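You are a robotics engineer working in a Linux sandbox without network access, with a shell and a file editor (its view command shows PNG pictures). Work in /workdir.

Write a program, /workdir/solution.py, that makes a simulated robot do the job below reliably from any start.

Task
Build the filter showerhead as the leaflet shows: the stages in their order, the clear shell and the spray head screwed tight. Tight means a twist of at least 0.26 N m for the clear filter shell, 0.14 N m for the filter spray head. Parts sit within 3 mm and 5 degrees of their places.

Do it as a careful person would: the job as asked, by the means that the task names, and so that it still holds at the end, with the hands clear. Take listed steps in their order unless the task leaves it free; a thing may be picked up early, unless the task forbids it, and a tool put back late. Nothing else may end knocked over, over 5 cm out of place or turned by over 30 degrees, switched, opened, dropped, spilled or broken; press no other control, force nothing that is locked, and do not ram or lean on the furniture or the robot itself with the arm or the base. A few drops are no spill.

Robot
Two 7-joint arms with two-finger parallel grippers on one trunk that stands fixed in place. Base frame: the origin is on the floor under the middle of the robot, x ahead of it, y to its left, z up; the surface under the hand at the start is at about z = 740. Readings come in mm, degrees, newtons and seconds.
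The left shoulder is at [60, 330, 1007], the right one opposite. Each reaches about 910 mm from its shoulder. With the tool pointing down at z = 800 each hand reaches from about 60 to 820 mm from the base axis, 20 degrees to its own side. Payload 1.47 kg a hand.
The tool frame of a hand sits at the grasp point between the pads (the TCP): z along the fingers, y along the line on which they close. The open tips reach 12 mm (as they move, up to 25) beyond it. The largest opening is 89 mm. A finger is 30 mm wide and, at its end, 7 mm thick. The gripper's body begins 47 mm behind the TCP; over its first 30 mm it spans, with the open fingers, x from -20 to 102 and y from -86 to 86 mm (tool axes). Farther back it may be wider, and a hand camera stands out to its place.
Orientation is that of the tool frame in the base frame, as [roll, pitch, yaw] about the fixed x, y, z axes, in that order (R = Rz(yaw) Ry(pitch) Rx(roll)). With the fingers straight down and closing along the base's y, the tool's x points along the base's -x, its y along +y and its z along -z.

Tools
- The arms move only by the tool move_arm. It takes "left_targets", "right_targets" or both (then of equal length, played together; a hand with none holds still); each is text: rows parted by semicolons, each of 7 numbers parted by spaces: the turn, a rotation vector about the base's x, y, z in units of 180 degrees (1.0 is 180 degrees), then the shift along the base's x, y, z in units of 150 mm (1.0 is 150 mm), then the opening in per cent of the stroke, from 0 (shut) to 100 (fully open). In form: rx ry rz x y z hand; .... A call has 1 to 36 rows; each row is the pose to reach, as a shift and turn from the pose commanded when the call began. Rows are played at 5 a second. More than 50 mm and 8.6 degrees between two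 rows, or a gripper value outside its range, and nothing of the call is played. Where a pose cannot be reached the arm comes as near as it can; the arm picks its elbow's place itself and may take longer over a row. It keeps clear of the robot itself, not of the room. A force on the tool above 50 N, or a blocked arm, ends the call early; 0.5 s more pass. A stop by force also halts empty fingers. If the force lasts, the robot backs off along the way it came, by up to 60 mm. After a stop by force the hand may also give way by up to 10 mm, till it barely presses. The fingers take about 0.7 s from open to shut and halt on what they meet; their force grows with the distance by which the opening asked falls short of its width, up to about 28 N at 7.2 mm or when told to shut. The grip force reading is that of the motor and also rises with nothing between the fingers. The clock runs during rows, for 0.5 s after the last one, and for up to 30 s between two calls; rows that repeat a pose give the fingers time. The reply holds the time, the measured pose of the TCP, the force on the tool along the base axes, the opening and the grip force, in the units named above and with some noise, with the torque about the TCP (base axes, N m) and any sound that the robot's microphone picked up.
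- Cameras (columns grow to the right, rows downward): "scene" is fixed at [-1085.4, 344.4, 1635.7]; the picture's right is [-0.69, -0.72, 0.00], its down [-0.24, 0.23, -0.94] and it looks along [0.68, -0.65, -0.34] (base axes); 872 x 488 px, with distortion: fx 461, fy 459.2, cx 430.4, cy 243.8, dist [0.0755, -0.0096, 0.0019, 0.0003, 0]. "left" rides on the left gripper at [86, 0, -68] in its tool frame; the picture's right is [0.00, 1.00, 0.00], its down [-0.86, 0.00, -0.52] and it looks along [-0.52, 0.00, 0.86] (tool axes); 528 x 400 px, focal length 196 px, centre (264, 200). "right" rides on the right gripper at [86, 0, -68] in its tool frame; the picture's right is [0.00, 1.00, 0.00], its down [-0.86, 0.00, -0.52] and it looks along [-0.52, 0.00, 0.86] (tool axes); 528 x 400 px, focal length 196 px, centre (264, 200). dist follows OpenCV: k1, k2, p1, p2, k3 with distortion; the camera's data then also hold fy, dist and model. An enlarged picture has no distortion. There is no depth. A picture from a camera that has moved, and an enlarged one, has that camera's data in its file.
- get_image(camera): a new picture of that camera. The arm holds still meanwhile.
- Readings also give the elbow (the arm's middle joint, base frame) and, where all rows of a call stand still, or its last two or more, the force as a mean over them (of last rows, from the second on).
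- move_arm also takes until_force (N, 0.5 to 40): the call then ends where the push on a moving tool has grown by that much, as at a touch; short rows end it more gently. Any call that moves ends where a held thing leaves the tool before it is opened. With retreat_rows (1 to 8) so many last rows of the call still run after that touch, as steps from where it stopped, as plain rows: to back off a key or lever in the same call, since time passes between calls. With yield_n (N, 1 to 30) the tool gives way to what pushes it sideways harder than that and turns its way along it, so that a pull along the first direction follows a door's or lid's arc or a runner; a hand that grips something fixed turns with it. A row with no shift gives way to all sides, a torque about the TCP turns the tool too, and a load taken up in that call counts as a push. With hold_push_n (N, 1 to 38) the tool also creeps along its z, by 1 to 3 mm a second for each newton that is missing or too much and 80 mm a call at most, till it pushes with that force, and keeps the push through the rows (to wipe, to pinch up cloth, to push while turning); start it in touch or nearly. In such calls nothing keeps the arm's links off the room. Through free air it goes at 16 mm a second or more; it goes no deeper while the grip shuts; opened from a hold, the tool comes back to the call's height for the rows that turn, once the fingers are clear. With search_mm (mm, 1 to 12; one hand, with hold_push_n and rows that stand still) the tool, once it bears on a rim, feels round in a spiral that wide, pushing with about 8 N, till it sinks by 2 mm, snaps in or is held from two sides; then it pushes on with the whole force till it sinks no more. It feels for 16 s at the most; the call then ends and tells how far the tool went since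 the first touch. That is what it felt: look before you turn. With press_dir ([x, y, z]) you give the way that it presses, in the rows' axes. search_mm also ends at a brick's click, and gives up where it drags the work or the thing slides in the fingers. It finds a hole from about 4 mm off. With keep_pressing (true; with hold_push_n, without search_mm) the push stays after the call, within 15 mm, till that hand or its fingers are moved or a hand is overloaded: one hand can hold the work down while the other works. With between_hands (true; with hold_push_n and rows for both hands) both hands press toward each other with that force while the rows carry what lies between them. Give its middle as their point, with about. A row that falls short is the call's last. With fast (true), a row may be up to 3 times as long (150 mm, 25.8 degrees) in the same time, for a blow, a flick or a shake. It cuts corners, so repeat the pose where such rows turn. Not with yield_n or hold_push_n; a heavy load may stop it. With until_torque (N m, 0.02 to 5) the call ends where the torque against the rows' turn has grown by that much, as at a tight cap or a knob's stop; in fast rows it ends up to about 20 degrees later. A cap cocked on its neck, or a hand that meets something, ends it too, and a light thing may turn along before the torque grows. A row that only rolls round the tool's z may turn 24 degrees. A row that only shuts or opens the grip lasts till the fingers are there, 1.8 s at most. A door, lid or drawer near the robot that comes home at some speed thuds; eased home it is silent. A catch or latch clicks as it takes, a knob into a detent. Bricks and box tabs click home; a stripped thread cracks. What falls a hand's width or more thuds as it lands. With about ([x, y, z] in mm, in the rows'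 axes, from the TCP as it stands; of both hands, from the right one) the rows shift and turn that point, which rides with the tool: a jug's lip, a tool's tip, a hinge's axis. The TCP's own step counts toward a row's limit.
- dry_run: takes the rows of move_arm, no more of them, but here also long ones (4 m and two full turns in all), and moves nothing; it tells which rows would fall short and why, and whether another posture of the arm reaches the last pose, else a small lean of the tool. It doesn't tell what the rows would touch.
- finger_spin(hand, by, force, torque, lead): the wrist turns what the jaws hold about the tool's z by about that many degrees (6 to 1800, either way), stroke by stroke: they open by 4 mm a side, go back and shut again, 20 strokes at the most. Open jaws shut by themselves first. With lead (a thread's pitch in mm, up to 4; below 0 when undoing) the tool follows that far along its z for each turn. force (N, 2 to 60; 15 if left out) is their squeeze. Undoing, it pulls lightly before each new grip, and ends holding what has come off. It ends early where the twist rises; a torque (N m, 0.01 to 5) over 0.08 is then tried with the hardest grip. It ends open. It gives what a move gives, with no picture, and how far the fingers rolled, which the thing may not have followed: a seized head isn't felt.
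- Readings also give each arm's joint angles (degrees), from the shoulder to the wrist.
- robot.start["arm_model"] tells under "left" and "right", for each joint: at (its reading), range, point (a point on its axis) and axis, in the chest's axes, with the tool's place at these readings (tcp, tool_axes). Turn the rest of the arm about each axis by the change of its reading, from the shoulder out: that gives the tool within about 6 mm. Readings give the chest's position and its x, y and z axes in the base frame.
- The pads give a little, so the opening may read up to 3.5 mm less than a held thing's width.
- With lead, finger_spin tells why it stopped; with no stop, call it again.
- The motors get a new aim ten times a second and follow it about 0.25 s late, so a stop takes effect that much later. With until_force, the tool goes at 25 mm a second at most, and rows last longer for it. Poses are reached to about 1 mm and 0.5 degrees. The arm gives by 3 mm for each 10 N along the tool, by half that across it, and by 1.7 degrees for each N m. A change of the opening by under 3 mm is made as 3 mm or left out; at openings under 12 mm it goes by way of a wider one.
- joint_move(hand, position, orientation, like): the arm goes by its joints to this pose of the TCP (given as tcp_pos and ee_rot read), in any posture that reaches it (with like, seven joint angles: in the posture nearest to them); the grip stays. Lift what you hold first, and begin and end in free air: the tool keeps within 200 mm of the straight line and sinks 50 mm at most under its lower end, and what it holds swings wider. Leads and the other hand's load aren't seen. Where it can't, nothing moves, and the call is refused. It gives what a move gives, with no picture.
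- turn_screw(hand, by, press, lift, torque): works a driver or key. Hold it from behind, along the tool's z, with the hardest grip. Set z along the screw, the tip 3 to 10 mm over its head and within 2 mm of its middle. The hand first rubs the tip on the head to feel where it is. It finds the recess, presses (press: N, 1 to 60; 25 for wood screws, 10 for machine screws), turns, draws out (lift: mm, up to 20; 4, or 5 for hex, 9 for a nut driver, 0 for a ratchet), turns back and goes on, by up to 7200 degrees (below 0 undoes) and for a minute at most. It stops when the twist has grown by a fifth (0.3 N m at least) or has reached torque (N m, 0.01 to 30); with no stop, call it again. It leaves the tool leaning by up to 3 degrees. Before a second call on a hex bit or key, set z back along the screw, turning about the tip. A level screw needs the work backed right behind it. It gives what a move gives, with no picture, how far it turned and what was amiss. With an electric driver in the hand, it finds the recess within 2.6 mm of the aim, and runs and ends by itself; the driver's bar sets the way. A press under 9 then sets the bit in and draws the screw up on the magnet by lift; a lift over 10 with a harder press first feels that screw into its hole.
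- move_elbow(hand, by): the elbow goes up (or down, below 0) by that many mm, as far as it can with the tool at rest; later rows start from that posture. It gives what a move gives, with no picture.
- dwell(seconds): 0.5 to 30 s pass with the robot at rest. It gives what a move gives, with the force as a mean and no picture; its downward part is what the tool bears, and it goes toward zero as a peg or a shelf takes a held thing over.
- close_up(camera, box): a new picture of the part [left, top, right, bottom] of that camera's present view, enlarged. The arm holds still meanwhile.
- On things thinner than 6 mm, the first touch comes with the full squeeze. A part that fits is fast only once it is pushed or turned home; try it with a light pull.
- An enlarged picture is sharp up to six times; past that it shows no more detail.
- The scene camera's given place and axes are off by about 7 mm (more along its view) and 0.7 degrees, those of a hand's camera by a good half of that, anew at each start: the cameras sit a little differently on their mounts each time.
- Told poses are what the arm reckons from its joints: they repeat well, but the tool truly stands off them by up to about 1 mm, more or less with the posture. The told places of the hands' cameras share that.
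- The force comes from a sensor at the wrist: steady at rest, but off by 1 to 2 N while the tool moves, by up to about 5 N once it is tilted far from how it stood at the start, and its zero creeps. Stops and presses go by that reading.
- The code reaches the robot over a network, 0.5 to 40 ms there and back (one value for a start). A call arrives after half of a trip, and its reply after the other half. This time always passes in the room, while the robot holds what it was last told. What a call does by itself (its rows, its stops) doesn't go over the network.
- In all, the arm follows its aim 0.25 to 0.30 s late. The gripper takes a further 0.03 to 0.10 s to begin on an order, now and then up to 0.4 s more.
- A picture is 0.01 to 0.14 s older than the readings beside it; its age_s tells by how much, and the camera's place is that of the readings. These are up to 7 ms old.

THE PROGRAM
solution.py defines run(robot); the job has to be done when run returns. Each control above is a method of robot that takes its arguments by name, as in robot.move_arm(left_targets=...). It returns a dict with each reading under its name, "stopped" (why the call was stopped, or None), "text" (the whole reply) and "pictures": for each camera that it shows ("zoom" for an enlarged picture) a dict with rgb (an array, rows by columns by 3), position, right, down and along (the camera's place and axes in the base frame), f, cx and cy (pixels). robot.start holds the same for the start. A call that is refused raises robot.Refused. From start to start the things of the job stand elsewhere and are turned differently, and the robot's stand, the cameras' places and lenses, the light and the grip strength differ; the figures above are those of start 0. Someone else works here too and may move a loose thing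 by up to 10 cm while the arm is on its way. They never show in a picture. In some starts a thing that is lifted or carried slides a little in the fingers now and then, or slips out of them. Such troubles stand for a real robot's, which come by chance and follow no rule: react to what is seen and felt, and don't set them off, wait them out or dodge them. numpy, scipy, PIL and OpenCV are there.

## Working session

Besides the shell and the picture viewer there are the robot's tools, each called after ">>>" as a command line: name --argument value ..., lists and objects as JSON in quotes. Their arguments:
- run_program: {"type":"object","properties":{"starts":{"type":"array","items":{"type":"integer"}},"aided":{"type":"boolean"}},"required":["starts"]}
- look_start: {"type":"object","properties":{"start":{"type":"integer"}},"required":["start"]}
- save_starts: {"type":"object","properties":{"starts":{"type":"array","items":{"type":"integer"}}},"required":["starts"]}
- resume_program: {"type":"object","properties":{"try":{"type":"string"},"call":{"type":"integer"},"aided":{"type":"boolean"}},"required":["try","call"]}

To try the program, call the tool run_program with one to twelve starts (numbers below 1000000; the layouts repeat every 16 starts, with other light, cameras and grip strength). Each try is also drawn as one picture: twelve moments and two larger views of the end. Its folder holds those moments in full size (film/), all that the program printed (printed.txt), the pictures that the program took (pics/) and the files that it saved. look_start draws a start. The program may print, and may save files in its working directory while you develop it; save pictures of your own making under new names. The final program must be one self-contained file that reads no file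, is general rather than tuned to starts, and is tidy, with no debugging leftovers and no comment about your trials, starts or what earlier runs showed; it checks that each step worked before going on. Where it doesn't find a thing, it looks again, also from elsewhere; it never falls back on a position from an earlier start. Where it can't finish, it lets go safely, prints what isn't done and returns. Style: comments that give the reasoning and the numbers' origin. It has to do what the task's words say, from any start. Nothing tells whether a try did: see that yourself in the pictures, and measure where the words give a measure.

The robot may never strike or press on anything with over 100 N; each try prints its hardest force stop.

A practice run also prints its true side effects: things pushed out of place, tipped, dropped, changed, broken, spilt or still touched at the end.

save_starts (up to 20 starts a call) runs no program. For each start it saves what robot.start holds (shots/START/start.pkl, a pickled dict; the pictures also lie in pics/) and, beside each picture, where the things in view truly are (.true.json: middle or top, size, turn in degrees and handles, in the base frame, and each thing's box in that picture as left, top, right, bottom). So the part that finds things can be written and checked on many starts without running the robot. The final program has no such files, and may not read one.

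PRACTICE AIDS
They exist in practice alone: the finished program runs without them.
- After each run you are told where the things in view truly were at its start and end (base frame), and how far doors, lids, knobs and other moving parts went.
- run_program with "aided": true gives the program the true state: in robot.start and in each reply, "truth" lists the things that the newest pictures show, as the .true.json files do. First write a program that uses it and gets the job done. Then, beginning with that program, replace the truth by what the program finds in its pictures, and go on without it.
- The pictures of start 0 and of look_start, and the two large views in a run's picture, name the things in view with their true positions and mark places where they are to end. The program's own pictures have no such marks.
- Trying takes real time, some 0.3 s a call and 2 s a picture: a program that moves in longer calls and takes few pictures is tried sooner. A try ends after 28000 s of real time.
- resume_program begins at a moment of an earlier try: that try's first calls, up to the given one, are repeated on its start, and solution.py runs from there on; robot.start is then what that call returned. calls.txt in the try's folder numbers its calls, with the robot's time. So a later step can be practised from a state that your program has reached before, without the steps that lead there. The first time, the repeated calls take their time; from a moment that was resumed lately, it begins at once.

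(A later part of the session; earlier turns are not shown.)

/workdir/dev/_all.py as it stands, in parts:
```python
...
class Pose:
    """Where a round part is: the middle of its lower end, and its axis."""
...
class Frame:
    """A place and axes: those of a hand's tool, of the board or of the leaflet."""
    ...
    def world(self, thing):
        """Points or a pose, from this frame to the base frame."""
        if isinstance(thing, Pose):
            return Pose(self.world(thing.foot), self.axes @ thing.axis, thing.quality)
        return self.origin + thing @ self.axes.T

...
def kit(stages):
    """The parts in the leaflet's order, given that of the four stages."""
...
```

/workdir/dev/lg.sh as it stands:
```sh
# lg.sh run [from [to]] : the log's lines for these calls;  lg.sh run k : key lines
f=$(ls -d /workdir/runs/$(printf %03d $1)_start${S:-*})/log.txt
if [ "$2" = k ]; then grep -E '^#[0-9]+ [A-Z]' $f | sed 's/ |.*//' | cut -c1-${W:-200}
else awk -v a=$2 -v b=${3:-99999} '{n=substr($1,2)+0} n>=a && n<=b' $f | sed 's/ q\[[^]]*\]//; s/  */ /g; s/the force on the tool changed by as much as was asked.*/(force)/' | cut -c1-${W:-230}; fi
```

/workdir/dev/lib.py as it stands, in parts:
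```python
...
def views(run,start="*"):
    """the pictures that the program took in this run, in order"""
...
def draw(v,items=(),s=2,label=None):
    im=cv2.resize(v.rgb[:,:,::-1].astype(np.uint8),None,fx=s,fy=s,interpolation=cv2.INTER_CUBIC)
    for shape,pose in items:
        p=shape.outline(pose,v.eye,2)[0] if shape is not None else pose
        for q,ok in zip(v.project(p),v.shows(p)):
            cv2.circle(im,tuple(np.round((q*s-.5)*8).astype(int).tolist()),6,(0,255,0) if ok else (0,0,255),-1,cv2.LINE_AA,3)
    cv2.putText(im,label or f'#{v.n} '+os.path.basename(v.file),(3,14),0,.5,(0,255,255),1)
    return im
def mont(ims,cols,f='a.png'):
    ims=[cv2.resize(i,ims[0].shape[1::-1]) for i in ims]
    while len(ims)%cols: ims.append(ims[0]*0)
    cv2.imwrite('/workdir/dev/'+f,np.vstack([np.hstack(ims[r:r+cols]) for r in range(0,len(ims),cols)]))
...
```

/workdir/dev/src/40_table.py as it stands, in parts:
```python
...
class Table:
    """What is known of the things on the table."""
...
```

```bash
cd /workdir/dev; S=6 W=150 sh lg.sh 39 k; cat ../runs/039_start1/log.txt | cut -c1-400; S=9 sh lg.sh 39 70 162 | grep -v -E "still|picture"
```

```text
#26 CAL left 8 [ -1.07   1.49   2.05  -0.39  -0.09   0.2  469.36 -39.82 763.62] [0.05 0.13 0.16 0.16 0.13 0.12 0.15 0.43]
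#44 CAL right 8 [  0.09  -1.44   1.35  -0.04   0.1   -0.1  469.11 -40.26 764.47] [0.14 0.23 0.29 0.28 0.18 0.42 0.12 0.36]
#68 PLAN base right 23 hold 0 winding 90 gap 30
#71 INSPECT base [340.1   5.7 748. ] ax[0. 0. 1.] q0.77 -> [340.3   5.7 748.4] ax[-0.  0.  1.] q0.83 ERR[ 0.3 -0.3  0.4] true tilt 0 yaw -81.0
#74 THERE [-0.27  0.11 -0.03] [340.    5.8 748.4] ax[-0.  0.  1.] q0.89 ERR[-0.1  0.   0.4] true tilt 0 yaw -81.0
#76 PLACING base 11 winding 100 fall 0.0
#79 LOCATE socket [469.23 -40.11 764.04] [469.1  -39.92 764.68]
#81 HOLD base [469.5 -40.2 783.9] ax[-0.    0.01  1.  ] q0.89 -> [469.3 -40.3 784.5] ax[-0.    0.01  1.  ] q0.86 ERR[0.1 0.4 0.5] true tilt 0 yaw -90.
#85 LOWERED base short 0.9 ERR[-0.6  0.5  1. ] true tilt 0 yaw -90.0
#89 STACK base [ 0.74 -0.63  0.33] [469.8 -40.5 748.4] ax[-0.  0.  1.] q0.81 ERR[ 0.7 -0.5  0.4] true tilt 0 yaw -90.0
#89 PRINT The base is in its place.
#96 PLAN seal left 118 hold 0 winding 90 gap 22
#98 INSPECT seal [359.1  84.5 754.7] ax[-0. -0.  1.] q0.87 -> [359.2  84.5 755.3] ax[0. 0. 1.] q0.83 ERR[0.2 0.5 0.4] true tilt 0 yaw -90.0
#104 THERE [-0.04 -0.07 -0.01] [359.1  84.5 755.3] ax[-0. -0.  1.] q0.85 ERR[0.1 0.5 0.4] true tilt 0 yaw -90.0
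#106 PLACING seal 70 winding 90 fall 18.8
#108 LOCATE base [0.5  0.43 0.43] [469.6 -40.4 748.5] ax[-0.  0.  1.] q0.75 ERR[ 0.5 -0.4  0.5] true tilt 0 yaw -90.0
#110 HOLD seal [469.7 -41.  890.1] ax[-0. -0.  1.] q0.85 -> [469.4 -40.9 892.8] ax[0.01 0.01 1.  ] q0.91 ERR[0.4 0.2 0.9] true tilt 4 yaw -90.0
#113 LOWERED seal short 0.7 ERR[-0.2 -0.1  0.5] true tilt 4 yaw -90.0
#118 STACK seal [0.21 3.11 7.97] [469.8 -37.3 786. ] ax[-0.01  0.01  1.  ] q0.75 ERR[-0.2  2.7 -2.9] true tilt 4 yaw -90.0
#141 PRESSED [ 8.93  6.63 -1.17 -1.07]
#145 STACK seal [ 0.76 -0.18  0.56] [470.4 -40.6 778.6] ax[-0.  0.  1.] q0.81 ERR[ 0.4 -0.6  0.7] true tilt 0 yaw -90.0
#145 PRINT The seal is in its place.
#150 PLAN lower screen left 36 hold 0 winding 90 gap 62.7
#152 INSPECT lower screen [358.9 175.  755.6] ax[-0. -0.  1.] q0.80 -> [359.1 174.6 756.3] ax[-0. -0.  1.] q0.85 ERR[ 0.1 -0.4  0.3] true tilt 0 yaw -
#155 THERE [ 0.09 -0.13  0.24] [359.2 174.5 756.5] ax[ 0. -0.  1.] q0.91 ERR[ 0.2 -0.5  0.5] true tilt 0 yaw -90.0
#157 PLACING lower screen 24 winding 90 fall 10.9
#160 LOCATE seal [ 2.05 -0.14  0.12] [470.7 -40.6 778.2] ax[-0. -0.  1.] q0.84 ERR[ 0.7 -0.6  0.3] true tilt 0 yaw -90.0
#162 HOLD lower screen [470.8 -40.4 889.6] ax[0. 0. 1.] q0.91 -> [471.1 -40.5 890. ] ax[-0.01 -0.    1.  ] q0.86 ERR[ 0.1 -0.5  0. ] true tilt 1 yaw -
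#164 LOWERED lower screen short 0.5 ERR[ 0.  -0.4  0.4] true tilt 1 yaw -90.0
#169 STACK lower screen [-0.52  0.84 -0.13] [470.1 -39.7 791.9] ax[-0.   -0.01  1.  ] q0.75 ERR[ 0.1  0.3 -0.1] true tilt 0 yaw -90.0
#169 PRINT The lower screen is in its place.
#175 PLAN cotton stage right 33 hold 0 winding 90 gap 62
#177 INSPECT cotton stage [ 577.4 -198.3  747.8] ax[0. 0. 1.] q0.91 -> [ 578.3 -199.   748.1] ax[-0. -0.  1.] q0.94 ERR[ 0.3 -0.   0.1] true tilt 0 ya
#181 THERE [-0.31  0.09 -0.01] [ 578.  -198.9  748.1] ax[-0. -0.  1.] q0.81 ERR[0.  0.  0.1] true tilt 0 yaw -50.0
#183 PLACING cotton stage 13 winding 90 fall 2.3
#187 LOCATE lower screen [1.39 0.44 0.22] [470.  -40.1 792.3] ax[0. 0. 1.] q0.83 ERR[ 0.  -0.1  0.3] true tilt 0 yaw -90.0
#189 HOLD cotton stage [470.2 -40.5 889.7] ax[0. 0. 1.] q0.81 -> [470.3 -40.5 889.5] ax[-0. -0.  1.] q0.88 ERR[ 0.3  0.5 -0.5] true tilt 0 yaw -49.0
#191 LOWERED cotton stage short 0.4 ERR[-0.3  0.2 -0.3] true tilt 0 yaw -49.0
#196 STACK cotton stage [-0.13  0.95  0.67] [469.9 -39.2 796.7] ax[-0. -0.  1.] q0.82 ERR[-0.1  0.8  0.7] true tilt 0 yaw -50.0
#196 PRINT The cotton stage is in its place.
#201 PLAN copper stage left 24 hold 0 winding 300 gap 62
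#204 INSPECT copper stage [507.2 267.2 739.7] ax[-0. -0.  1.] q0.70 -> [507.1 266.8 740.1] ax[ 0. -0.  1.] q0.88 ERR[ 0.1 -0.2  0.1] true tilt 0 yaw 1
#209 THERE [-0.2  -0.36  0.22] [506.9 266.5 740.3] ax[-0.  0.  1.] q0.93 ERR[-0.1 -0.5  0.3] true tilt 0 yaw 11.0
#211 PLACING copper stage 13 winding 90 fall 0.0
#216 LOCATE cotton stage [0.74 0.67 0.17] [469.8 -39.4 796.2] ax[-0. -0.  1.] q0.90 ERR[-0.2  0.6  0.2] true tilt 0 yaw -50.0
#218 HOLD copper stage [469.9 -39.9 890.3] ax[-0. -0.  1.] q0.93 -> [470.1 -40.3 890.2] ax[0. 0. 1.] q0.94 ERR[ 0.1 -0.3  0.2] true tilt 0 yaw 157.0
#221 LOWERED copper stage short 0.3 ERR[0.4 0.1 0.3] true tilt 0 yaw 157.0
#225 STACK copper stage [ 0.13  0.11 -0.27] [469.9 -39.3 809.8] ax[-0.  0.  1.] q0.90 ERR[-0.1  0.7 -0.2] true tilt 0 yaw 157.0
#225 PRINT The copper stage is in its place.
#231 PLAN carbon stage right 24 hold 0 winding 45 gap 62
#233 INSPECT carbon stage [ 385.4 -133.7  748. ] ax[ 0. -0.  1.] q0.88 -> [ 386.2 -134.1  748. ] ax[-0.  0.  1.] q0.94 ERR[ 0.2 -0.1  0. ] true tilt 0
#236 THERE [ 0.22  0.26 -0.07] [ 386.4 -133.9  748. ] ax[ 0. -0.  1.] q0.95 ERR[ 0.4  0.1 -0. ] true tilt 0 yaw 153.0
#238 PLACING carbon stage 11 winding 90 fall 0.0
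#241 LOCATE copper stage [ 1.17  0.77 -0.02] [470.  -39.7 810. ] ax[-0.  0.  1.] q0.92 ERR[-0.   0.3  0. ] true tilt 0 yaw 157.0
#243 HOLD carbon stage [469.5 -39.9 890.5] ax[-0. -0.  1.] q0.95 -> [469.6 -40.  890.2] ax[ 0.   -0.01  1.  ] q0.94 ERR[-0.4 -0.1  0.2] true tilt 0 ya
#248 LOWERED carbon stage short -0.2 ERR[ 0.1  0.5 -0.2] true tilt 0 yaw 113.0
#252 STACK carbon stage [ 0.43 -0.12 -0.11] [470.4 -39.8 823.9] ax[-0.   -0.01  1.  ] q0.89 ERR[ 0.4  0.2 -0.1] true tilt 0 yaw 113.0
#252 PRINT The carbon stage is in its place.
#258 PLAN mineral stage left 20 hold 0 winding 90 gap 62
#260 INSPECT mineral stage [477.2 158.  747.9] ax[-0.  0.  1.] q0.77 -> [477.2 157.7 748.2] ax[ 0. -0.  1.] q0.92 ERR[ 0.2 -0.3  0.2] true tilt 0 yaw 
#267 THERE [-0.03 -0.02 -0.05] [477.2 157.7 748.1] ax[0. 0. 1.] q0.90 ERR[ 0.2 -0.3  0.1] true tilt 0 yaw 78.0
#269 PLACING mineral stage 13 winding 90 fall 0.0
#272 LOCATE carbon stage [ 1.3   0.05 -0.19] [470.3 -39.6 823.9] ax[ 0. -0.  1.] q0.94 ERR[ 0.3  0.4 -0.1] true tilt 0 yaw 113.0
#274 HOLD mineral stage [470.8 -39.7 890.6] ax[ 0. -0.  1.] q0.90 -> [471.  -39.7 890.3] ax[ 0. -0.  1.] q0.93 ERR[-0.   0.3  0.3] true tilt 0 yaw 79.
#280 LOWERED mineral stage short -0.3 ERR[ 0.3  0.  -0.3] true tilt 0 yaw 78.0
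#284 STACK mineral stage [-0.04 -0.05 -0.2 ] [470.2 -39.7 837.8] ax[ 0. -0.  1.] q0.91 ERR[ 0.2  0.3 -0.2] true tilt 0 yaw 78.0
#284 PRINT The mineral stage is in its place.
#289 PLAN upper screen right 24 hold 0 winding 90 gap 62.7
#291 INSPECT upper screen [ 358.6 -254.7  755.6] ax[-0.  0.  1.] q0.70 -> [ 359.4 -255.1  756. ] ax[-0.  0.  1.] q0.82 ERR[ 0.4 -0.1  0. ] true tilt 0
#297 THERE [-0.19  0.34  0.16] [ 359.2 -254.8  756.2] ax[0. 0. 1.] q0.86 ERR[0.2 0.3 0.2] true tilt 0 yaw -90.0
#299 PLACING upper screen 14 winding 90 fall 3.1
#302 LOCATE mineral stage [ 0.96  0.6  -0.08] [470.2 -40.  838. ] ax[0. 0. 1.] q0.93 ERR[ 0.2 -0.  -0. ] true tilt 0 yaw 78.0
#304 HOLD upper screen [470.5 -39.7 889.5] ax[-0.01  0.    1.  ] q0.86 -> [470.7 -39.6 889.6] ax[-0.01  0.    1.  ] q0.85 ERR[-0.3  0.4  0.6] true til
#306 LOWERED upper screen short 0.2 ERR[0.2 0.2 0.4] true tilt 0 yaw -90.0
#311 STACK upper screen [0.09 0.07 0.33] [470.3 -39.9 852.4] ax[-0.    0.01  1.  ] q0.88 ERR[0.3 0.1 0.4] true tilt 0 yaw -90.0
#311 PRINT The upper screen is in its place.
#316 PLAN shell right 108 hold 4 winding 124 gap 72
#318 INSPECT shell [608.5 -76.  777.3] ax[-0.56 -0.83 -0.02] q0.80 -> [608.9 -75.7 777.6] ax[-0.56 -0.83 -0.03] q0.84 ERR[-0.1  1.3  0.2] true tilt 92
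#321 THERE [0.09 0.06 0.52] [609.  -75.6 778.1] ax[-0.56 -0.83 -0.03] q0.82 ERR[-0.1  1.4  0.5] true tilt 92 yaw -37.0
#323 PLACING shell 35 winding 90 fall 0.0
#327 LOCATE upper screen [ 0.86 -0.    0.4 ] [470.1 -40.  852.4] ax[-0.  0.  1.] q0.86 ERR[ 0.1 -0.   0.4] true tilt 0 yaw -90.0
#329 HOLD shell [469.7 -39.9 890.4] ax[0. 0. 1.] q0.82 -> [469.5 -39.9 890.4] ax[0.   0.01 1.  ] q0.82 ERR[ 0.6  0.4 -0.1] true tilt 0 yaw 59.0
#332 LOWERED shell short 0.3 ERR[0.9 0.6 0.8] true tilt 0 yaw 59.0
#336 STACK shell [ 0.12 -0.09  9.21] [470.2 -40.1 791.3] ax[-0. -0.  1.] q0.84 ERR[ 1.  -0.2  0.8] true tilt 0 yaw 59.0
#338 ABOVE [-0.4  -0.35 -0.15] [469.7 -40.4 791.1] ax[-0.  0.  1.] q0.84 ERR[ 0.5 -0.3  0.6] true tilt 0 yaw 59.0
#382 SCREWED shell 1086 zero 0.02 [0.02 0.03 0.31 0.32 0.31 0.3  0.26 0.42 0.46 0.52] ERR[ 1.1 -0.   0.5] true tilt 0 yaw 51.0
#384 PRINT The shell is tightened with 0.52 N m.
#386 STACK shell [-0.14 -0.17 -0.2 ] [469.9 -40.2 781.8] ax[-0.   -0.01  1.  ] q0.83 ERR[ 0.7 -0.8  0.3] true tilt 0 yaw 51.0
#386 PRINT The shell is in its place.
#391 PLAN restrictor right 36 hold 0 winding 150 gap 31.4
#393 INSPECT restrictor [ 437.3 -136.8  748. ] ax[-0. -0.  1.] q0.87 -> [ 438.1 -137.   748.1] ax[-0. -0.  1.] q0.89 ERR[0.1 0.  0.1] true tilt 0 yaw 
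#397 THERE [0.23 0.12 0.02] [ 438.3 -136.9  748.1] ax[-0. -0.  1.] q0.96 ERR[0.3 0.1 0.1] true tilt 0 yaw -26.0
#399 PLACING restrictor 11 winding 90 fall 0.0
#403 LOCATE shell [ 0.5  -0.31 -0.07] [469.6 -40.4 782. ] ax[-0.  0.  1.] q0.86 ERR[ 0.5 -0.4  0.5] true tilt 0 yaw 51.0
#405 HOLD restrictor [470.2 -40.5 912.6] ax[-0.  0.  1.] q0.96 -> [470.3 -41.6 910.4] ax[-0.03 -0.23  0.97] q0.91 ERR[ 0.1 -2.6 -2.9] true tilt 0 yaw 
#407 LOWERED restrictor short -0.6 ERR[-0.3 -2.8 -1.5] true tilt 13 yaw 33.0
#412 STACK restrictor [0.32 2.99 2.82] [469.9 -37.4 888.9] ax[0. 0. 1.] q0.97 ERR[-0.1  3.6  2.9] true tilt 0 yaw 32.0
#434 PRESSED [ 1.08  0.68 -1.62 -1.72]
#436 STACK restrictor [-0.73  2.99  2.53] [468.8 -37.4 888.6] ax[0. 0. 1.] q0.97 ERR[-0.2  3.6  2.6] true tilt 0 yaw 32.0
#462 PRESSED [ 1.88  1.18 -2.42 -2.12]
#464 STACK restrictor [-0.85  0.01 -0.64] [468.7 -40.4 885.4] ax[0. 0. 1.] q0.96 ERR[-0.3  0.6 -0.6] true tilt 0 yaw 33.0
#464 PRINT The restrictor is in its place.
#470 PLAN spray head left 19 hold 0 winding 90 gap 75.6
#472 INSPECT spray head [585.9 221.9 748.4] ax[-0. -0.  1.] q0.51 -> [586.5 221.3 748.8] ax[ 0. -0.  1.] q0.39 ERR[ 0.5 -0.8  1.3] true tilt 0 yaw -98
#478 THERE [-0.07  0.09  0.16] [586.4 221.4 748.9] ax[ 0.   -0.01  1.  ] q0.82 ERR[ 0.4 -0.9  1.4] true tilt 0 yaw -98.0
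#480 PLACING spray head 14 winding 90 fall 0.0
#483 LOCATE restrictor [ 0.42 -0.24  0.04] [469.  -40.6 886.1] ax[-0.  0.  1.] q0.97 ERR[-0.   0.4  0.1] true tilt 0 yaw 33.0
#485 HOLD spray head [469.5 -40.4 923.6] ax[-0. -0.  1.] q0.82 -> [468.8 -40.1 923.9] ax[ 0.01 -0.01  1.  ] q0.78 ERR[ 0.  -0.3  1.4] true tilt 1 yaw 
#491 LOWERED spray head short 1.1 ERR[ 0.6 -0.8  0.6] true tilt 0 yaw -98.0
#552 SCREWED spray head 1422 zero 0.0 [0.02 0.07 0.13 0.16 0.16 0.18 0.17 0.2  0.19 0.21 0.2  0.22 0.23 0.24 0.25 0.24 0.25 0.24 0.25 0.23 0.3 ] ERR[-
#554 PRINT The spray head is tightened with 0.30 N m.
#556 STACK spray head [ 0.71 -0.38  1.83] [469.7 -40.9 885.9] ax[ 0.   -0.01  1.  ] q0.85 ERR[ 0.7 -1.3  2.4] true tilt 0 yaw -101.0
#556 PRINT The spray head is in its place.
#556 PRINT The showerhead is built.
#0       __init__<__init__<__init__<_jinit l t0.0 p[ 433.4  373.5 1088.3] w-0 tilt0 F[0. 0. 0.] T[0. 0. 0.] op88.7 g0.0 q[-73 -35  48 115  25  90 149]
#0       __init__<__init__<__init__<_jinit r t0.0 p[ 378.7 -100.1 1071.5] w-0 tilt0 F[0. 0. 0.] T[0. 0. 0.] op88.7 g0.0 q[  54  -17  -15  117   -4   80 -140]
#1       move<find_board<prepare<build l t2.4 p[ 463.8  323.5 1087.7] w58 tilt18 F[-0.4 -0.1  0. ] T[ 0.01 -0.04  0.01] op88.7 g0.0 q[-138  -82   42   93   74  154  176] left hand out of reach, approached as far as the arm can: row 9 (row 9: the arm would meet the robot's body; short by 10.0 mm and 10.0 degrees)
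#1 PRINT Stopped: the arm didn't reach its aim. Not in place: all parts.
#70 move<travel<pick l t97.6 p[392.4 34.4 917.8] w90 tilt0 F[-0.4 -0.3 0. ] T[ 0.04 -0.05 0. ] op30.1 g0.1
#71 move<travel<pick l t98.5 p[391.8 35.2 907. ] w90 tilt0 F[-0.3 -0.1 -0.3] T[ 0.02 -0.04 0.01] op30.1 g0.1
#72 INSPECT base [391.8 35.1 747.6] ax[ 0. -0. 1.] q0.82 -> [392.3 34.1 748.1] ax[-0. -0. 1.] q0.88 ERR[0.3 0. 0.1] true tilt 0 yaw 56.0
#73 move<settle<pick l t99.8 p[392.2 34.2 898.5] w90 tilt0 F[-0.2 -0.3 0.3] T[ 0.05 -0.02 0.01] op30.1 g0.0
#74 shift<lower<pick l t103.1 p[392.6 33.9 838.2] w90 tilt0 F[ 0.1 0.3 -0.1] T[-0.04 0.03 0.01] op30.1 g0.1
#75 THERE [0.17 0.18 0.13] [392.5 34.3 748.2] ax[-0. -0. 1.] q0.87 ERR[0.4 0.1 0.2] true tilt 0 yaw 56.0
#76 shift<grip<pick l t104.4 p[392.3 33.8 838.2] w90 tilt0 F[-0.5 -0.3 0.1] T[ 0. -0.01 0.01] op11.9 g28.2
#77 shift<pick l t105.8 p[392.5 34.7 858.4] w90 tilt1 F[-0.3 -0.3 -1.6] T[ 0.05 -0.04 0. ] op11.9 g27.9
#77 PLACING base 11 winding 66 fall 0.0
#78 move<travel<vantage<locate_stack l t108.2 p[549.5 94.4 872.5] w66 tilt0 F[-0.4 -0.1 -2.2] T[ 0.03 -0.05 0. ] op11.9 g28.2
#79 LOCATE socket [549.62 54.45 763.5 ] [550.84 54.49 764.23]
#80 move<travel<insert l t109.4 p[550. 53.5 873.9] w66 tilt0 F[-0.5 -0.3 -1.6] T[ 0.04 -0.06 -0.01] op11.9 g28.0
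#81 HOLD base [550.5 53.4 783.9] ax[-0. 0. 1.] q0.87 -> [550.1 53.6 784.2] ax[-0. -0.01 1. ] q0.82 ERR[-0. 0.2 1.2] true tilt 0 yaw 32.0 | [550.1 53.6 784.2] ax[-0. -0.01 1. ] q0.82 [550.1 53.6 784.3] ax[-0. -0.01 1. ] q0.83 [550.
#82 move<settle<insert l t111.0 p[550.5 56. 855.8] w66 tilt0 F[-0.4 -0.2 -1.8] T[ 0.02 -0.05 0.01] op11.9 g28.0
#83 settle<insert l t112.3 p[550.8 55.2 856.5] w66 tilt0 F[-0.5 -0.4 -1.8] T[ 0.06 -0.07 0.01] op11.9 g27.8
#84 shift<lower<insert l t114.8 p[550.8 54.4 838.6] w66 tilt0 F[-0.7 -0.2 0.1] T[ 0.1 -0.07 0. ] op11.9 g27.9 stopped in row 9 (left hand): (force)
#85 shift<lower<insert l t116.2 p[550.8 54.3 838.6] w66 tilt0 F[-0.5 0.1 0.5] T[ 0.08 -0.05 0. ] op11.9 g28.1 stopped in row 3 (left hand): (force)
#86 shift<lower<insert l t117.5 p[550.8 54.3 838.6] w66 tilt0 F[-0.5 0.2 0. ] T[ 0.06 -0.1 -0.01] op11.9 g27.9 stopped in row 3 (left hand): (force)
#87 shift<lower<insert l t118.9 p[550.8 54.3 838.6] w66 tilt0 F[-0.4 0.1 0.2] T[ 0.06 -0.08 0. ] op11.9 g28.1 stopped in row 3 (left hand): (force)
#87 LOWERED base short 1.4 ERR[-0.3 -0.2 0.9] true tilt 0 yaw 32.0
#88 shift<grip<release<insert l t120.1 p[550.7 54.3 838.6] w66 tilt0 F[-0.6 -0.2 0.3] T[ 0.01 -0.09 0. ] op19.9 g0.1
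#89 shift<release<insert l t122.3 p[551.2 54.4 900.6] w66 tilt0 F[-0.3 -0.1 -0.3] T[ 0.02 -0.04 -0.01] op19.9 g0.1
#90 move<travel<vantage<height_on_stack l t124.0 p[550.5 -17.7 932.7] w90 tilt15 F[-0.4 -0.1 0. ] T[ 0.01 -0.05 0. ] op19.9 g0.0
#91 STACK base [ 0.52 -0.39 1.89] [551.4 54.1 749.4] ax[-0. -0.01 1. ] q0.80 ERR[ 0.2 -0.4 1.4] true tilt 0 yaw 32.0
#91 PRINT The base is in its place.
#92 move<travel<survey<pick l t127.8 p[ 521. 349.1 1088.1] w90 tilt28 F[ 0. -0.7 -1.6] T[-0.01 0.04 0. ] op19.9 g0.0
#93 move<travel<survey<pick r t130.1 p[ 520.1 -240.7 1087.6] w90 tilt28 F[-1.2 0. 0.5] T[-0.03 -0.16 -0.1 ] op88.9 g0.0
#95 frame [524.85 53.67 747.5 ] 1.87 73 0.92
#96 candidate shell [669.6 -47.4 777.3] ax[-0.5 0.87 -0.02] q0.84 -> [672.2 -44.6 776.8] ax[-0.5 0.86 -0.03] q0.75 ERR[ 0.3 0.3 -0.6] true tilt 92 yaw -176.0
#96 like 0.93 speckle 0.022
#97 move<travel<park<use r t141.0 p[ 329.3 -430.9 1067.7] w60 tilt0 F[-0.1 0.1 0.1] T[-0.02 -0.02 -0.01] op88.9 g0.0
#97 PLAN seal left 113 hold 0 winding 105 gap 22
#98 move<travel<pick l t143.6 p[459.6 187.7 848.5] w105 tilt48 F[ 0. -0.8 -2.6] T[-0.17 -0.05 0.03] op23.1 g0.1
#99 INSPECT seal [436.2 175.1 754.3] ax[-0. -0. 1.] q0.89 -> [436.1 175.5 754.8] ax[0. 0. 1.] q0.84 ERR[ 0.1 0.5 -0.1] true tilt 0 yaw -88.0
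#100 move<settle<pick l t144.7 p[460.7 189.5 839.8] w105 tilt48 F[ 0.5 -0.9 -2.2] T[-0.12 0.01 -0.01] op23.1 g0.0
#101 settle<pick l t146.1 p[460.6 189.6 840. ] w105 tilt48 F[ 0.1 -1.1 -2.5] T[-0.12 -0.04 0.03] op23.1 g0.0
#102 settle<pick l t147.5 p[460.5 189.5 839.8] w105 tilt48 F[ 0. -1. -2.3] T[-0.13 -0.02 0.03] op23.1 g0.0
#103 settle<pick l t148.8 p[460.5 189.5 839.9] w105 tilt48 F[ 0.2 -1.2 -2.5] T[-0.12 -0.02 0.02] op23.1 g0.1
#104 shift<lower<pick l t152.2 p[460. 188.9 780. ] w105 tilt48 F[ 0.2 -1.1 -2.3] T[-0.12 -0.02 0.02] op23.1 g0.0
#105 THERE [ 0.31 -0.33 -0.14] [436.4 175.1 754.7] ax[-0. -0. 1.] q0.85 ERR[ 0.4 0.1 -0.2] true tilt 0 yaw -88.0
#106 shift<grip<pick l t153.7 p[459.9 189. 780. ] w105 tilt48 F[ 0. -1. -2.4] T[-0.14 -0.04 0.03] op3.1 g25.2
#107 shift<pick l t155.1 p[460.2 189.3 799.6] w105 tilt48 F[-0.2 -0.8 -2.6] T[-0.16 -0.05 0.04] op3.1 g25.1
#107 PLACING seal 67 winding 105 fall 18.4
#108 move<travel<vantage<locate_stack l t157.3 p[574.2 107.9 924.9] w105 tilt48 F[ 0.2 -0.8 -2.7] T[-0.17 -0.03 0.01] op3.1 g25.4
#109 move<travel<vantage<locate_stack l t158.2 p[573. 109.3 915. ] w105 tilt48 F[ 0.1 -1.3 -2.7] T[-0.13 -0.04 0.03] op3.1 g25.4
#110 LOCATE base [ 0.6 -0.31 0.66] [550.4 54.2 748.2] ax[-0. 0. 1.] q0.71 ERR[-0.6 0.2 0.2] true tilt 0 yaw 32.0
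#111 move<travel<insert l t159.7 p[574.3 67.7 914.2] w105 tilt48 F[ 0. -1. -2.9] T[-0.17 -0.05 0.03] op3.1 g24.7
#112 HOLD seal [550.4 53.7 889. ] ax[0. 0. 1.] q0.85 -> [550. 54. 889.4] ax[ 0. -0. 1.] q0.87 ERR[ 0. -0. -0.5] true tilt 1 yaw -88.0 | [550. 54. 889.4] ax[ 0. -0. 1.] q0.87 [550.1 54. 889.8] ax[-0.01 -0.01 1. ] q0.88 [550.1 54.2 
#113 move<settle<insert l t161.2 p[575.3 68.4 897.4] w105 tilt48 F[ 0. -1. -2.4] T[-0.13 -0.03 0.03] op3.1 g25.2
#114 settle<insert l t162.5 p[574.2 68.1 897.8] w105 tilt48 F[ 0.1 -1.1 -2.4] T[-0.13 -0.04 0.02] op3.1 g24.9
#115 settle<insert l t163.9 p[574.6 67.3 897.7] w105 tilt48 F[ 0.2 -1. -2.4] T[-0.13 -0.01 0. ] op3.1 g25.2
#116 settle<insert l t165.3 p[574.6 68.5 897.5] w105 tilt48 F[ 0.4 -1.1 -2.5] T[-0.13 0. -0.01] op3.1 g25.4
#117 settle<insert l t166.6 p[574.8 67.5 897.6] w105 tilt48 F[-0.1 -0.9 -2.5] T[-0.14 -0.06 0.04] op3.1 g25.2
#118 shift<lower<insert l t172.6 p[574.8 67.7 820.3] w105 tilt48 F[ 0.2 -1.3 -2.3] T[-0.1 0. 0.02] op3.1 g24.9
#118 LOWERED seal short -0.4 ERR[-0.5 0. -0.4] true tilt 1 yaw -88.0
#119 shift<grip<release<insert l t173.8 p[574.8 67.7 820.3] w105 tilt48 F[ 0. -0.9 -2.5] T[-0.14 -0.03 0.03] op11.9 g0.2
#120 shift<release<insert l t174.8 p[575. 67.6 833. ] w105 tilt48 F[ 0.3 -0.9 -2.8] T[-0.19 0. 0. ] op11.9 g0.1
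#121 move<travel<vantage<height_on_stack l t177.0 p[574.6 68.3 923.7] w105 tilt48 F[ 0.1 -1.1 -2.6] T[-0.14 -0.04 0.03] op11.9 g0.0
#122 move<travel<vantage<height_on_stack l t179.5 p[551. -18.5 903.4] w90 tilt15 F[-0.5 0.2 0.5] T[-0.08 -0.09 -0.01] op11.9 g0.0
#123 STACK seal [0.32 1.09 8.63] [550.8 55.3 786.1] ax[-0.01 0.01 1. ] q0.58 ERR[-0.3 1.3 -0.8] true tilt 5 yaw -88.0
#124 move<travel<press l t184.4 p[548.2 53.8 929.5] w195 tilt40 F[-0.4 0.6 -2. ] T[ 0. -0.26 -0.06] op52.1 g0.0
#125 move<travel<press l t186.6 p[549.3 53.2 828.5] w195 tilt40 F[-0.7 0.5 -1.5] T[ 0. -0.25 -0.06] op52.1 g0.1
#126 circle<press l t187.3 p[549.2 53.3 828.6] w195 tilt40 F[-0.3 0.4 -1.5] T[ 0.01 -0.2 -0.05] op52.1 g0.1
#127 move<settle<press l t188.3 p[548. 54.2 829.7] w195 tilt40 F[-0.6 0.5 -1.8] T[ 0. -0.26 -0.07] op52.1 g0.0
#128 settle<press l t189.7 p[547.9 53.4 829.5] w195 tilt40 F[-0.3 0.7 -1.8] T[-0.02 -0.22 -0.08] op52.1 g0.0
#129 settle<press l t191.1 p[548.4 53.7 829.2] w195 tilt40 F[-0.8 0.6 -1.9] T[ 0. -0.29 -0.09] op52.1 g0.1
#130 shift<lower<press l t192.8 p[548.9 53. 817.9] w195 tilt41 F[-2.6 2.4 6. ] T[ 0.04 -0.2 -0.05] op52.8 g2.1
#131 move<press l t194.0 p[547.5 54.2 824.7] w195 tilt40 F[-0.7 0.6 -2. ] T[ 0. -0.28 -0.06] op52.1 g0.0
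#132 circle<press l t197.0 p[550.7 56.2 825. ] w105 tilt40 F[ 0.4 -0.8 -2.5] T[-0.13 0. 0. ] op52.1 g0.1
#133 move<settle<press l t198.0 p[549.6 56.8 828.9] w105 tilt40 F[ 0.4 -0.6 -2.3] T[-0.13 0.02 -0.02] op52.1 g0.0
#134 settle<press l t199.3 p[549.8 56.5 829.7] w105 tilt40 F[ 0.1 -0.5 -2.3] T[-0.13 -0.01 0. ] op52.1 g0.1
#135 shift<lower<press l t201.5 p[551.6 56.9 815.8] w105 tilt40 F[1. 0. 5.3] T[-0.07 -0.15 0.06] op53.2 g2.9
#136 move<press l t202.7 p[548. 56. 824.4] w105 tilt40 F[-0.2 -1.2 -2.3] T[-0.07 -0.05 0.04] op52.1 g0.0
#137 circle<press l t205.7 p[548.8 52.2 824.3] w196 tilt40 F[-0.7 0.6 -1.9] T[ 0. -0.28 -0.07] op52.1 g0.1
#138 move<settle<press l t206.6 p[548.4 53.6 829. ] w195 tilt40 F[-0.7 0.3 -1.5] T[ 0.04 -0.27 -0.05] op52.1 g0.1
#139 shift<lower<press l t209.2 p[549.9 51.9 810.2] w195 tilt40 F[-2.4 1.9 9. ] T[ 0.08 -0.24 -0.07] op53.5 g5.0
#140 move<press l t210.2 p[546.5 55.8 821.9] w195 tilt40 F[-0.9 0.8 -1.8] T[-0.03 -0.31 -0.1 ] op52.1 g0.1 stopped in row 3 (left hand): the held thing left the tool; the commanded pose is now the measured one
#140 PRINT Trouble with the seal: the arm was stopped on its way: stopped in row 3 (left hand): the held thing left the tool; the commanded pose is now the measured one.
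#141 move<travel<vantage<height_on_stack l t212.6 p[546.3 56.1 922.4] w195 tilt40 F[-1. 0.5 -2. ] T[ 0.01 -0.31 -0.06] op52.1 g0.1
#142 move<travel<vantage<height_on_stack l t216.3 p[551.2 -17.4 903.4] w90 tilt15 F[-0.5 -0.1 0. ] T[ 0.01 -0.09 -0.01] op52.1 g0.1
#143 STACK seal [0.26 0.92 4.15] [550.7 55.1 781.7] ax[ 0.01 -0. 1. ] q0.63 ERR[0.7 0.1 1.8] true tilt 5 yaw -89.0
#144 move<travel<press l t221.3 p[548.4 53.2 929. ] w195 tilt40 F[-0.5 0.2 -1.5] T[ 0.02 -0.22 -0.03] op52.1 g0.1
#145 move<travel<press l t223.5 p[547.9 53.9 829.2] w195 tilt40 F[-0.6 0.4 -1.7] T[ 0.02 -0.25 -0.04] op52.1 g0.0
#146 circle<press l t224.3 p[547.8 53.7 829.3] w195 tilt40 F[-0.8 0.6 -2. ] T[-0.01 -0.31 -0.07] op52.1 g0.1
#147 move<settle<press l t225.2 p[549. 53.5 829.2] w195 tilt40 F[-0.6 0.6 -1.4] T[-0.02 -0.23 -0.07] op52.1 g0.0
#148 settle<press l t226.6 p[549.1 53.5 829. ] w195 tilt40 F[-0.8 0.3 -1.8] T[ 0.02 -0.28 -0.05] op52.1 g0.1
#149 settle<press l t228.0 p[547.9 53.7 828.7] w195 tilt40 F[-0.6 0.4 -1.7] T[ 0.03 -0.26 -0.05] op52.1 g0.0
#150 shift<lower<press l t230.0 p[548.3 53.3 811.7] w195 tilt40 F[-0.5 0.6 -1.9] T[ 0. -0.27 -0.07] op52.1 g0.1
#151 move<press l t231.1 p[548.2 53.7 829. ] w195 tilt40 F[-0.8 0.6 -1.8] T[ 0. -0.28 -0.07] op52.1 g0.1
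#152 circle<press l t234.1 p[549.9 56. 829.2] w105 tilt40 F[-0.1 -1.6 -2.2] T[-0.01 -0.03 0.05] op52.1 g0.0
#153 move<settle<press l t235.1 p[550.2 57.4 829.3] w105 tilt40 F[ 0. -0.8 -2.4] T[-0.13 -0.02 0.01] op52.1 g0.0
#154 settle<press l t236.4 p[550. 56. 828.7] w105 tilt40 F[ 0.3 -0.9 -2.2] T[-0.09 0.01 -0.01] op52.1 g0.0
#155 shift<lower<press l t238.6 p[548.9 55.5 811.7] w105 tilt40 F[-2.1 -1.7 1.9] T[-0.12 0.12 0.01] op52.8 g2.8
#156 move<press l t239.8 p[551.2 56.7 828. ] w105 tilt40 F[-0.2 -0.7 -2.2] T[-0.11 -0.06 0.03] op52.1 g0.0
#157 circle<press l t242.8 p[547.7 55.5 827.3] w195 tilt40 F[-1.1 0.4 -1.8] T[ 0.01 -0.33 -0.07] op52.1 g0.0
#158 move<settle<press l t243.8 p[547.9 53.7 829.6] w195 tilt40 F[-0.6 0.4 -1.8] T[ 0. -0.28 -0.06] op52.1 g0.0
#159 settle<press l t245.1 p[548.4 53.2 829.4] w195 tilt40 F[-0.7 0.3 -1.6] T[ 0.02 -0.25 -0.06] op52.1 g0.1
#160 shift<lower<press l t247.7 p[548.7 52.9 808.4] w195 tilt40 F[-3.5 1.9 7.1] T[ 0.29 -0.15 0.02] op53.2 g3.4
#161 move<press l t248.8 p[547.8 54.1 823.6] w195 tilt40 F[-0.6 0.3 -3.7] T[ 0.01 -0.26 -0.06] op53.2 g2.9 stopped in row 4 (left hand): the held thing left the tool; the commanded pose is now the measured one
#161 PRINT Trouble with the seal: the arm was stopped on its way: stopped in row 4 (left hand): the held thing left the tool; the commanded pose is now the measured one.
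#162 move<travel<vantage<height_on_stack l t251.2 p[548.1 54. 923.2] w195 tilt40 F[-0.7 0.3 -3.8] T[ 0.02 -0.32 -0.06] op53.2 g2.6
```

```bash
cd /workdir/dev; S=6 W=600 sh lg.sh 39 397 408 | grep -v picture; cat >> lib.py <<'E'
K=kit(['cotton','copper','carbon','mineral']); KN={p.name:p for p in K}
def table_of(v):
    i=v.info; t=Table(Frame(*i['board'])); t.leaflet=Frame(*i['leaflet']); t.built=K[:i['built']]; t.loose={KN[k]:Pose(*p) for k,p in i['loose'].items()}; return t
E
cat > t13.py <<'E'
from lib import *
V=views(39,6); ims=[]
for v in V:
    i=v.info
    if i['why']=='check_hold':
        p=KN[i['part']]; ims.append(draw(v,[(p.shape,v.hand.world(Pose(*i['hold'])))],1))
mont(ims,4)
E
python t13.py; awk '{n=$1; t=$2; if (n%20==0) printf "%s:%s ", n, t}' ../runs/039_start6/calls.txt; ls -l --time-style=full-iso ../runs/039_start6/pics | awk 'NR%16==2{print $7,$9}'; S=6 sh lg.sh 39 338 384 | cut -c1-130
```

```text
#397 THERE [0.23 0.12 0.02] [ 438.3 -136.9 748.1] ax[-0. -0. 1.] q0.96 ERR[0.3 0.1 0.1] true tilt 0 yaw -26.0
#398 shift<grip<pick r t677.5 p[ 437.5 -137. 782.8] w150 tilt0 F[ 0.6 -0.4 0.7] T[0.07 0.08 0.02] op13.6 g27.9
#399 shift<pick r t678.9 p[ 437.8 -137.7 803.1] w150 tilt0 F[ 0.3 -0.2 0.7] T[0.03 0.04 0.02] op13.6 g27.8
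#399 PLACING restrictor 11 winding 90 fall 0.0
#400 move<travel<vantage<locate_stack r t680.4 p[ 438.2 -137.1 833.5] w150 tilt0 F[ 0.3 -0.4 0.7] T[0.06 0.03 0.02] op13.6 g28.3
#401 move<travel<vantage<locate_stack r t682.8 p[468.8 -60.9 987.3] w90 tilt0 F[ 0.4 -0.1 0.5] T[0.01 0.04 0.03] op13.6 g28.7
#402 move<travel<vantage<locate_stack r t684.2 p[468.8 -60.8 947.9] w90 tilt0 F[ 0.4 -0.2 0.5] T[0.02 0.05 0.03] op13.6 g28.1
#403 LOCATE shell [ 0.5 -0.31 -0.07] [469.6 -40.4 782. ] ax[-0. 0. 1.] q0.86 ERR[ 0.5 -0.4 0.5] true tilt 0 yaw 51.0
#404 move<travel<insert r t685.5 p[470.2 -41.2 947.3] w90 tilt0 F[ 0.4 -0.3 0.5] T[0.05 0.05 0.02] op13.6 g28.8
#405 HOLD restrictor [470.2 -40.5 912.6] ax[-0. 0. 1.] q0.96 -> [470.3 -41.6 910.4] ax[-0.03 -0.23 0.97] q0.91 ERR[ 0.1 -2.6 -2.9] true tilt 0 yaw 34.0 | [470.2 -40.9 912.7] ax[-0.01 0. 1. ] q0.77 [470.3 -40.9 911.9] ax[-0.03 -0.1 0.99] q0.88 [470.3 -41.6 910.4] ax[-0.03 -0.23 0.97] q0.91 [470.4 -40.9 910.9] ax[-0.03 -0.28 0.96] q0.84
#406 move<settle<insert r t687.1 p[470.6 -31.9 931.8] w90 tilt13 F[0.7 0.1 1. ] T[0.02 0.08 0. ] op13.6 g27.8
#407 shift<lower<insert r t688.7 p[470.5 -32. 921.3] w90 tilt13 F[ 0.8 -1.6 2.9] T[ 0. 0.13 -0.01] op13.6 g28.2
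#407 LOWERED restrictor short -0.6 ERR[-0.3 -2.8 -1.5] true tilt 13 yaw 33.0
#408 shift<grip<release<insert r t689.8 p[470.6 -32. 920.3] w90 tilt13 F[ 0.8 -0.6 0.6] T[0.09 0.1 0. ] op21.6 g0.1
20:35.8 40:66.8 60:87.7 80:111.2 100:144.7 120:178.0 140:211.1 160:243.0 180:275.4 200:302.2 220:336.8 240:374.0 260:401.2 280:428.7 300:458.0 320:491.8 340:525.6 360:597.6 380:650.0 400:680.4 420:707.7 440:741.9 460:775.1 480:808.4 500:851.3 520:942.7 540:1005.2 00:00:00.000000000 000_left.json
00:00:00.000000000 020_zoom.json
00:00:00.000000000 043_zoom.json
00:00:00.000000000 062_zoom.json
00:00:00.000000000 071_zoom.json
00:00:00.000000000 082_zoom.json
00:00:00.000000000 115_zoom.json
00:00:00.000000000 179_zoom.json
00:00:00.000000000 210_zoom.json
00:00:00.000000000 245_zoom.json
00:00:00.000000000 280_zoom.json
00:00:00.000000000 315_zoom.json
00:00:00.000000000 354_zoom.json
00:00:00.000000000 383_zoom.json
00:00:00.000000000 462_zoom.json
00:00:00.000000000 538_zoom.json
#338 picture 101 take_from_above right
#338 ABOVE [-0.4 -0.35 -0.15] [469.7 -40.4 791.1] ax[-0. 0. 1.] q0.84 ERR[ 0.5 -0.3 0.6] true tilt 0 yaw 59.0
#339 move<settle<take_from_above r t522.5 p[469.5 -40. 930.7] w90 tilt0 F[-0.2 0.1 0.6] T[-0.03 -0.03 0.03] op72.0 g0.1
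#340 shift<lower<take_from_above r t525.6 p[469.4 -39.7 870.8] w90 tilt0 F[0. 0.1 1. ] T[-0.01 -0.02 0.03] op72.0 g0.0
#341 shift<grip<screw r t526.8 p[469.4 -39.8 870.8] w90 tilt0 F[ 0. -0.1 1. ] T[ 0.01 -0.02 0.03] op66.0 g0.1
#342 move<settle<screw r t529.8 p[469.7 -39.6 871.7] w5 tilt0 F[0.3 0.1 0.8] T[-0.02 0.03 0.02] op66.0 g0.1
#343 settle<screw r t531.1 p[468.9 -40. 870.9] w5 tilt0 F[ 0. -0.1 0.8] T[ 0.01 -0.01 0.03] op66.0 g0.1
#344 shift<grip<screw r t532.9 p[468.9 -40. 871. ] w5 tilt0 F[ 0.2 -0.2 1. ] T[0.04 0.02 0.02] op54.5 g28.0
#345 screw r t540.2 p[469.4 -40.2 869.9] w125 tilt0 F[ 0.1 -0.2 0.9] T[-0.13 -0.1 0.07] op54.5 g27.6
#346 screw r t546.8 p[469.2 -40.4 869.2] w245 tilt0 F[-0.5 -0.8 2.8] T[-0.06 0.27 0.03] op54.5 g27.7
#347 shift<grip<screw r t547.9 p[469.5 -40.2 868.3] w245 tilt0 F[ 0.4 -0.5 0.8] T[0.09 0.05 0.03] op66.4 g0.0
#348 move<settle<screw r t552.7 p[469.5 -40.2 868.6] w90 tilt0 F[0.4 0.1 0.4] T[0. 0.05 0.03] op66.4 g0.2
#349 move<settle<screw r t555.7 p[469.4 -39.7 868.6] w5 tilt0 F[ 0.2 -0.3 0.9] T[0.05 0.02 0.02] op66.4 g0.1
#350 settle<screw r t557.0 p[468.5 -40.1 868.7] w5 tilt0 F[ 0.1 -0.2 0.9] T[0.04 0.01 0.03] op66.4 g0.0
#351 settle<screw r t558.4 p[469.8 -39.9 867.5] w5 tilt0 F[0.3 0.2 1.2] T[-0.03 0.03 0.03] op66.4 g0.0
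#352 shift<grip<screw r t560.3 p[469.8 -39.9 867.6] w5 tilt0 F[0.3 0.1 1.3] T[-0.01 0.02 0.03] op54.5 g28.5
#353 screw r t567.3 p[469.2 -40.4 867.1] w125 tilt0 F[-0.6 -0.8 0.6] T[0.05 0.06 0.07] op54.5 g27.6
#354 screw r t573.9 p[469.3 -40.1 866.4] w245 tilt0 F[-0.1 0.6 0.7] T[-0.02 0.03 0.05] op54.5 g28.1
#355 shift<grip<screw r t575.0 p[469.5 -40.4 866.5] w245 tilt0 F[0.2 0.2 0.8] T[-0.03 0.02 0.03] op66.4 g0.1
#356 move<settle<screw r t579.8 p[469.6 -40.2 866.7] w90 tilt0 F[0.3 0.1 1. ] T[-0.01 0.04 0.03] op66.4 g0.0
#357 move<settle<screw r t582.8 p[469.8 -40.6 865.7] w5 tilt0 F[ 0.6 -0.4 1. ] T[0.06 0.08 0.03] op66.4 g0.1
#358 shift<grip<screw r t584.5 p[469.8 -40.4 865.9] w5 tilt0 F[0.5 0.1 1. ] T[-0.01 0.04 0.03] op53.2 g27.8
#359 screw r t591.0 p[469. -40.4 864.9] w125 tilt0 F[-2.3 -1.9 2.1] T[-0.04 0.22 0.08] op53.2 g27.9
#360 screw r t597.6 p[469.2 -40.4 864.1] w245 tilt0 F[-0.2 0.7 0.7] T[0.06 0.09 0.04] op53.2 g28.4
#361 shift<grip<screw r t598.8 p[469.2 -40.3 864.2] w245 tilt0 F[0.5 0. 1. ] T[0.02 0.07 0.02] op65.6 g0.1
#362 move<settle<screw r t603.6 p[469.2 -40.4 864.2] w85 tilt0 F[0.4 0. 0.9] T[0.02 0.04 0.02] op65.6 g0.0
#363 move<settle<screw r t606.5 p[469.4 -40.3 863.7] w5 tilt0 F[ 0.3 -0.4 1.1] T[0.08 0.04 0.03] op65.6 g0.0
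#364 shift<grip<screw r t608.2 p[469.5 -40.1 863.9] w5 tilt0 F[ 0.5 -0.3 1.1] T[0.06 0.06 0.03] op54.5 g27.4
#365 screw r t615.6 p[469.3 -40.2 863.2] w125 tilt0 F[-0.3 -0.2 1. ] T[-0.02 0.01 0.06] op54.5 g27.8
#366 screw r t622.2 p[469.2 -40.2 862.4] w245 tilt0 F[0.2 0.6 1.1] T[-0.01 0.07 0.07] op54.5 g27.5
#367 shift<grip<screw r t623.3 p[469.2 -40.2 862.5] w245 tilt0 F[0.6 0. 1. ] T[0. 0.07 0.03] op66.4 g0.1
#368 move<settle<screw r t628.1 p[469.5 -40.1 862. ] w85 tilt0 F[ 0.5 -0.2 0.7] T[0.04 0.07 0.03] op66.4 g0.2
#369 move<settle<screw r t630.9 p[469.2 -40.1 862.5] w5 tilt0 F[ 0.5 -0.4 0.9] T[0.06 0.06 0.02] op66.4 g0.0
#370 shift<grip<screw r t632.6 p[469.2 -40. 862.6] w5 tilt0 F[ 0.7 -0.1 1. ] T[0.02 0.08 0.02] op54.0 g28.2
#371 screw r t639.6 p[469.2 -40. 861.5] w125 tilt0 F[ 0. -0.4 0.9] T[ 0.06 -0.02 0.04] op54.0 g28.0
#372 screw r t640.7 p[469.2 -40.2 861.5] w131 tilt0 F[ 0.3 -0.8 0.5] T[0.05 0.07 0.02] op54.0 g27.6 stopped in row 4 (right hand):
#373 screw r t641.9 p[469.1 -40.2 861.5] w132 tilt0 F[ 0.5 -0.3 0.5] T[0.05 0.11 0.04] op54.0 g27.3
#374 screw r t643.0 p[469.1 -40.1 861.5] w133 tilt0 F[ 0.3 -0.2 0.6] T[0.1 0.04 0.05] op54.0 g27.6
#375 screw r t644.2 p[469.2 -40.1 861.5] w134 tilt0 F[ 0.7 -0.2 0.8] T[0.02 0.07 0.33] op54.0 g28.1
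#376 screw r t645.4 p[469.2 -40. 861.5] w135 tilt0 F[0.7 0.1 0.6] T[-0.01 0.05 0.34] op54.0 g28.0
#377 screw r t646.5 p[469.2 -40. 861.5] w136 tilt0 F[0.6 0. 0.8] T[-0.02 0.06 0.33] op54.0 g27.5
#378 screw r t647.7 p[469.2 -40. 861.5] w137 tilt0 F[0.7 0. 0.5] T[-0.01 0.06 0.32] op53.6 g26.9
#379 screw r t648.8 p[469.2 -39.9 861.5] w138 tilt0 F[ 0.5 -0.2 0.7] T[0.02 0.03 0.28] op53.6 g26.4
#380 screw r t650.0 p[469.1 -40.1 861.5] w138 tilt0 F[-0.3 -1.2 0.9] T[0.02 0.03 0.44] op53.6 g26.5
#381 screw r t651.2 p[468.9 -40.1 861.5] w139 tilt0 F[-0.4 -1.3 0.8] T[0.03 0.03 0.48] op53.2 g26.6
#382 screw r t652.3 p[468.7 -40.3 861.5] w140 tilt0 F[-0.2 -1.2 1.1] T[0.01 0.06 0.54] op53.2 g25.8
#382 SCREWED shell 1086 zero 0.02 [0.02 0.03 0.31 0.32 0.31 0.3 0.26 0.42 0.46 0.52] ERR[ 1.1 -0. 0.5] true tilt 0 yaw 51.0
#383 shift<grip<release<screw r t653.5 p[469.5 -39.7 861.5] w141 tilt0 F[0.9 0. 0.9] T[0. 0.12 0.02] op61.6 g0.1
#384 shift<release<screw r t655.7 p[469. -40.4 917.8] w141 tilt0 F[0.1 0. 0.9] T[0.01 0.01 0.02] op61.6 g0.1
#384 PRINT The shell is tightened with 0.52 N m.
```

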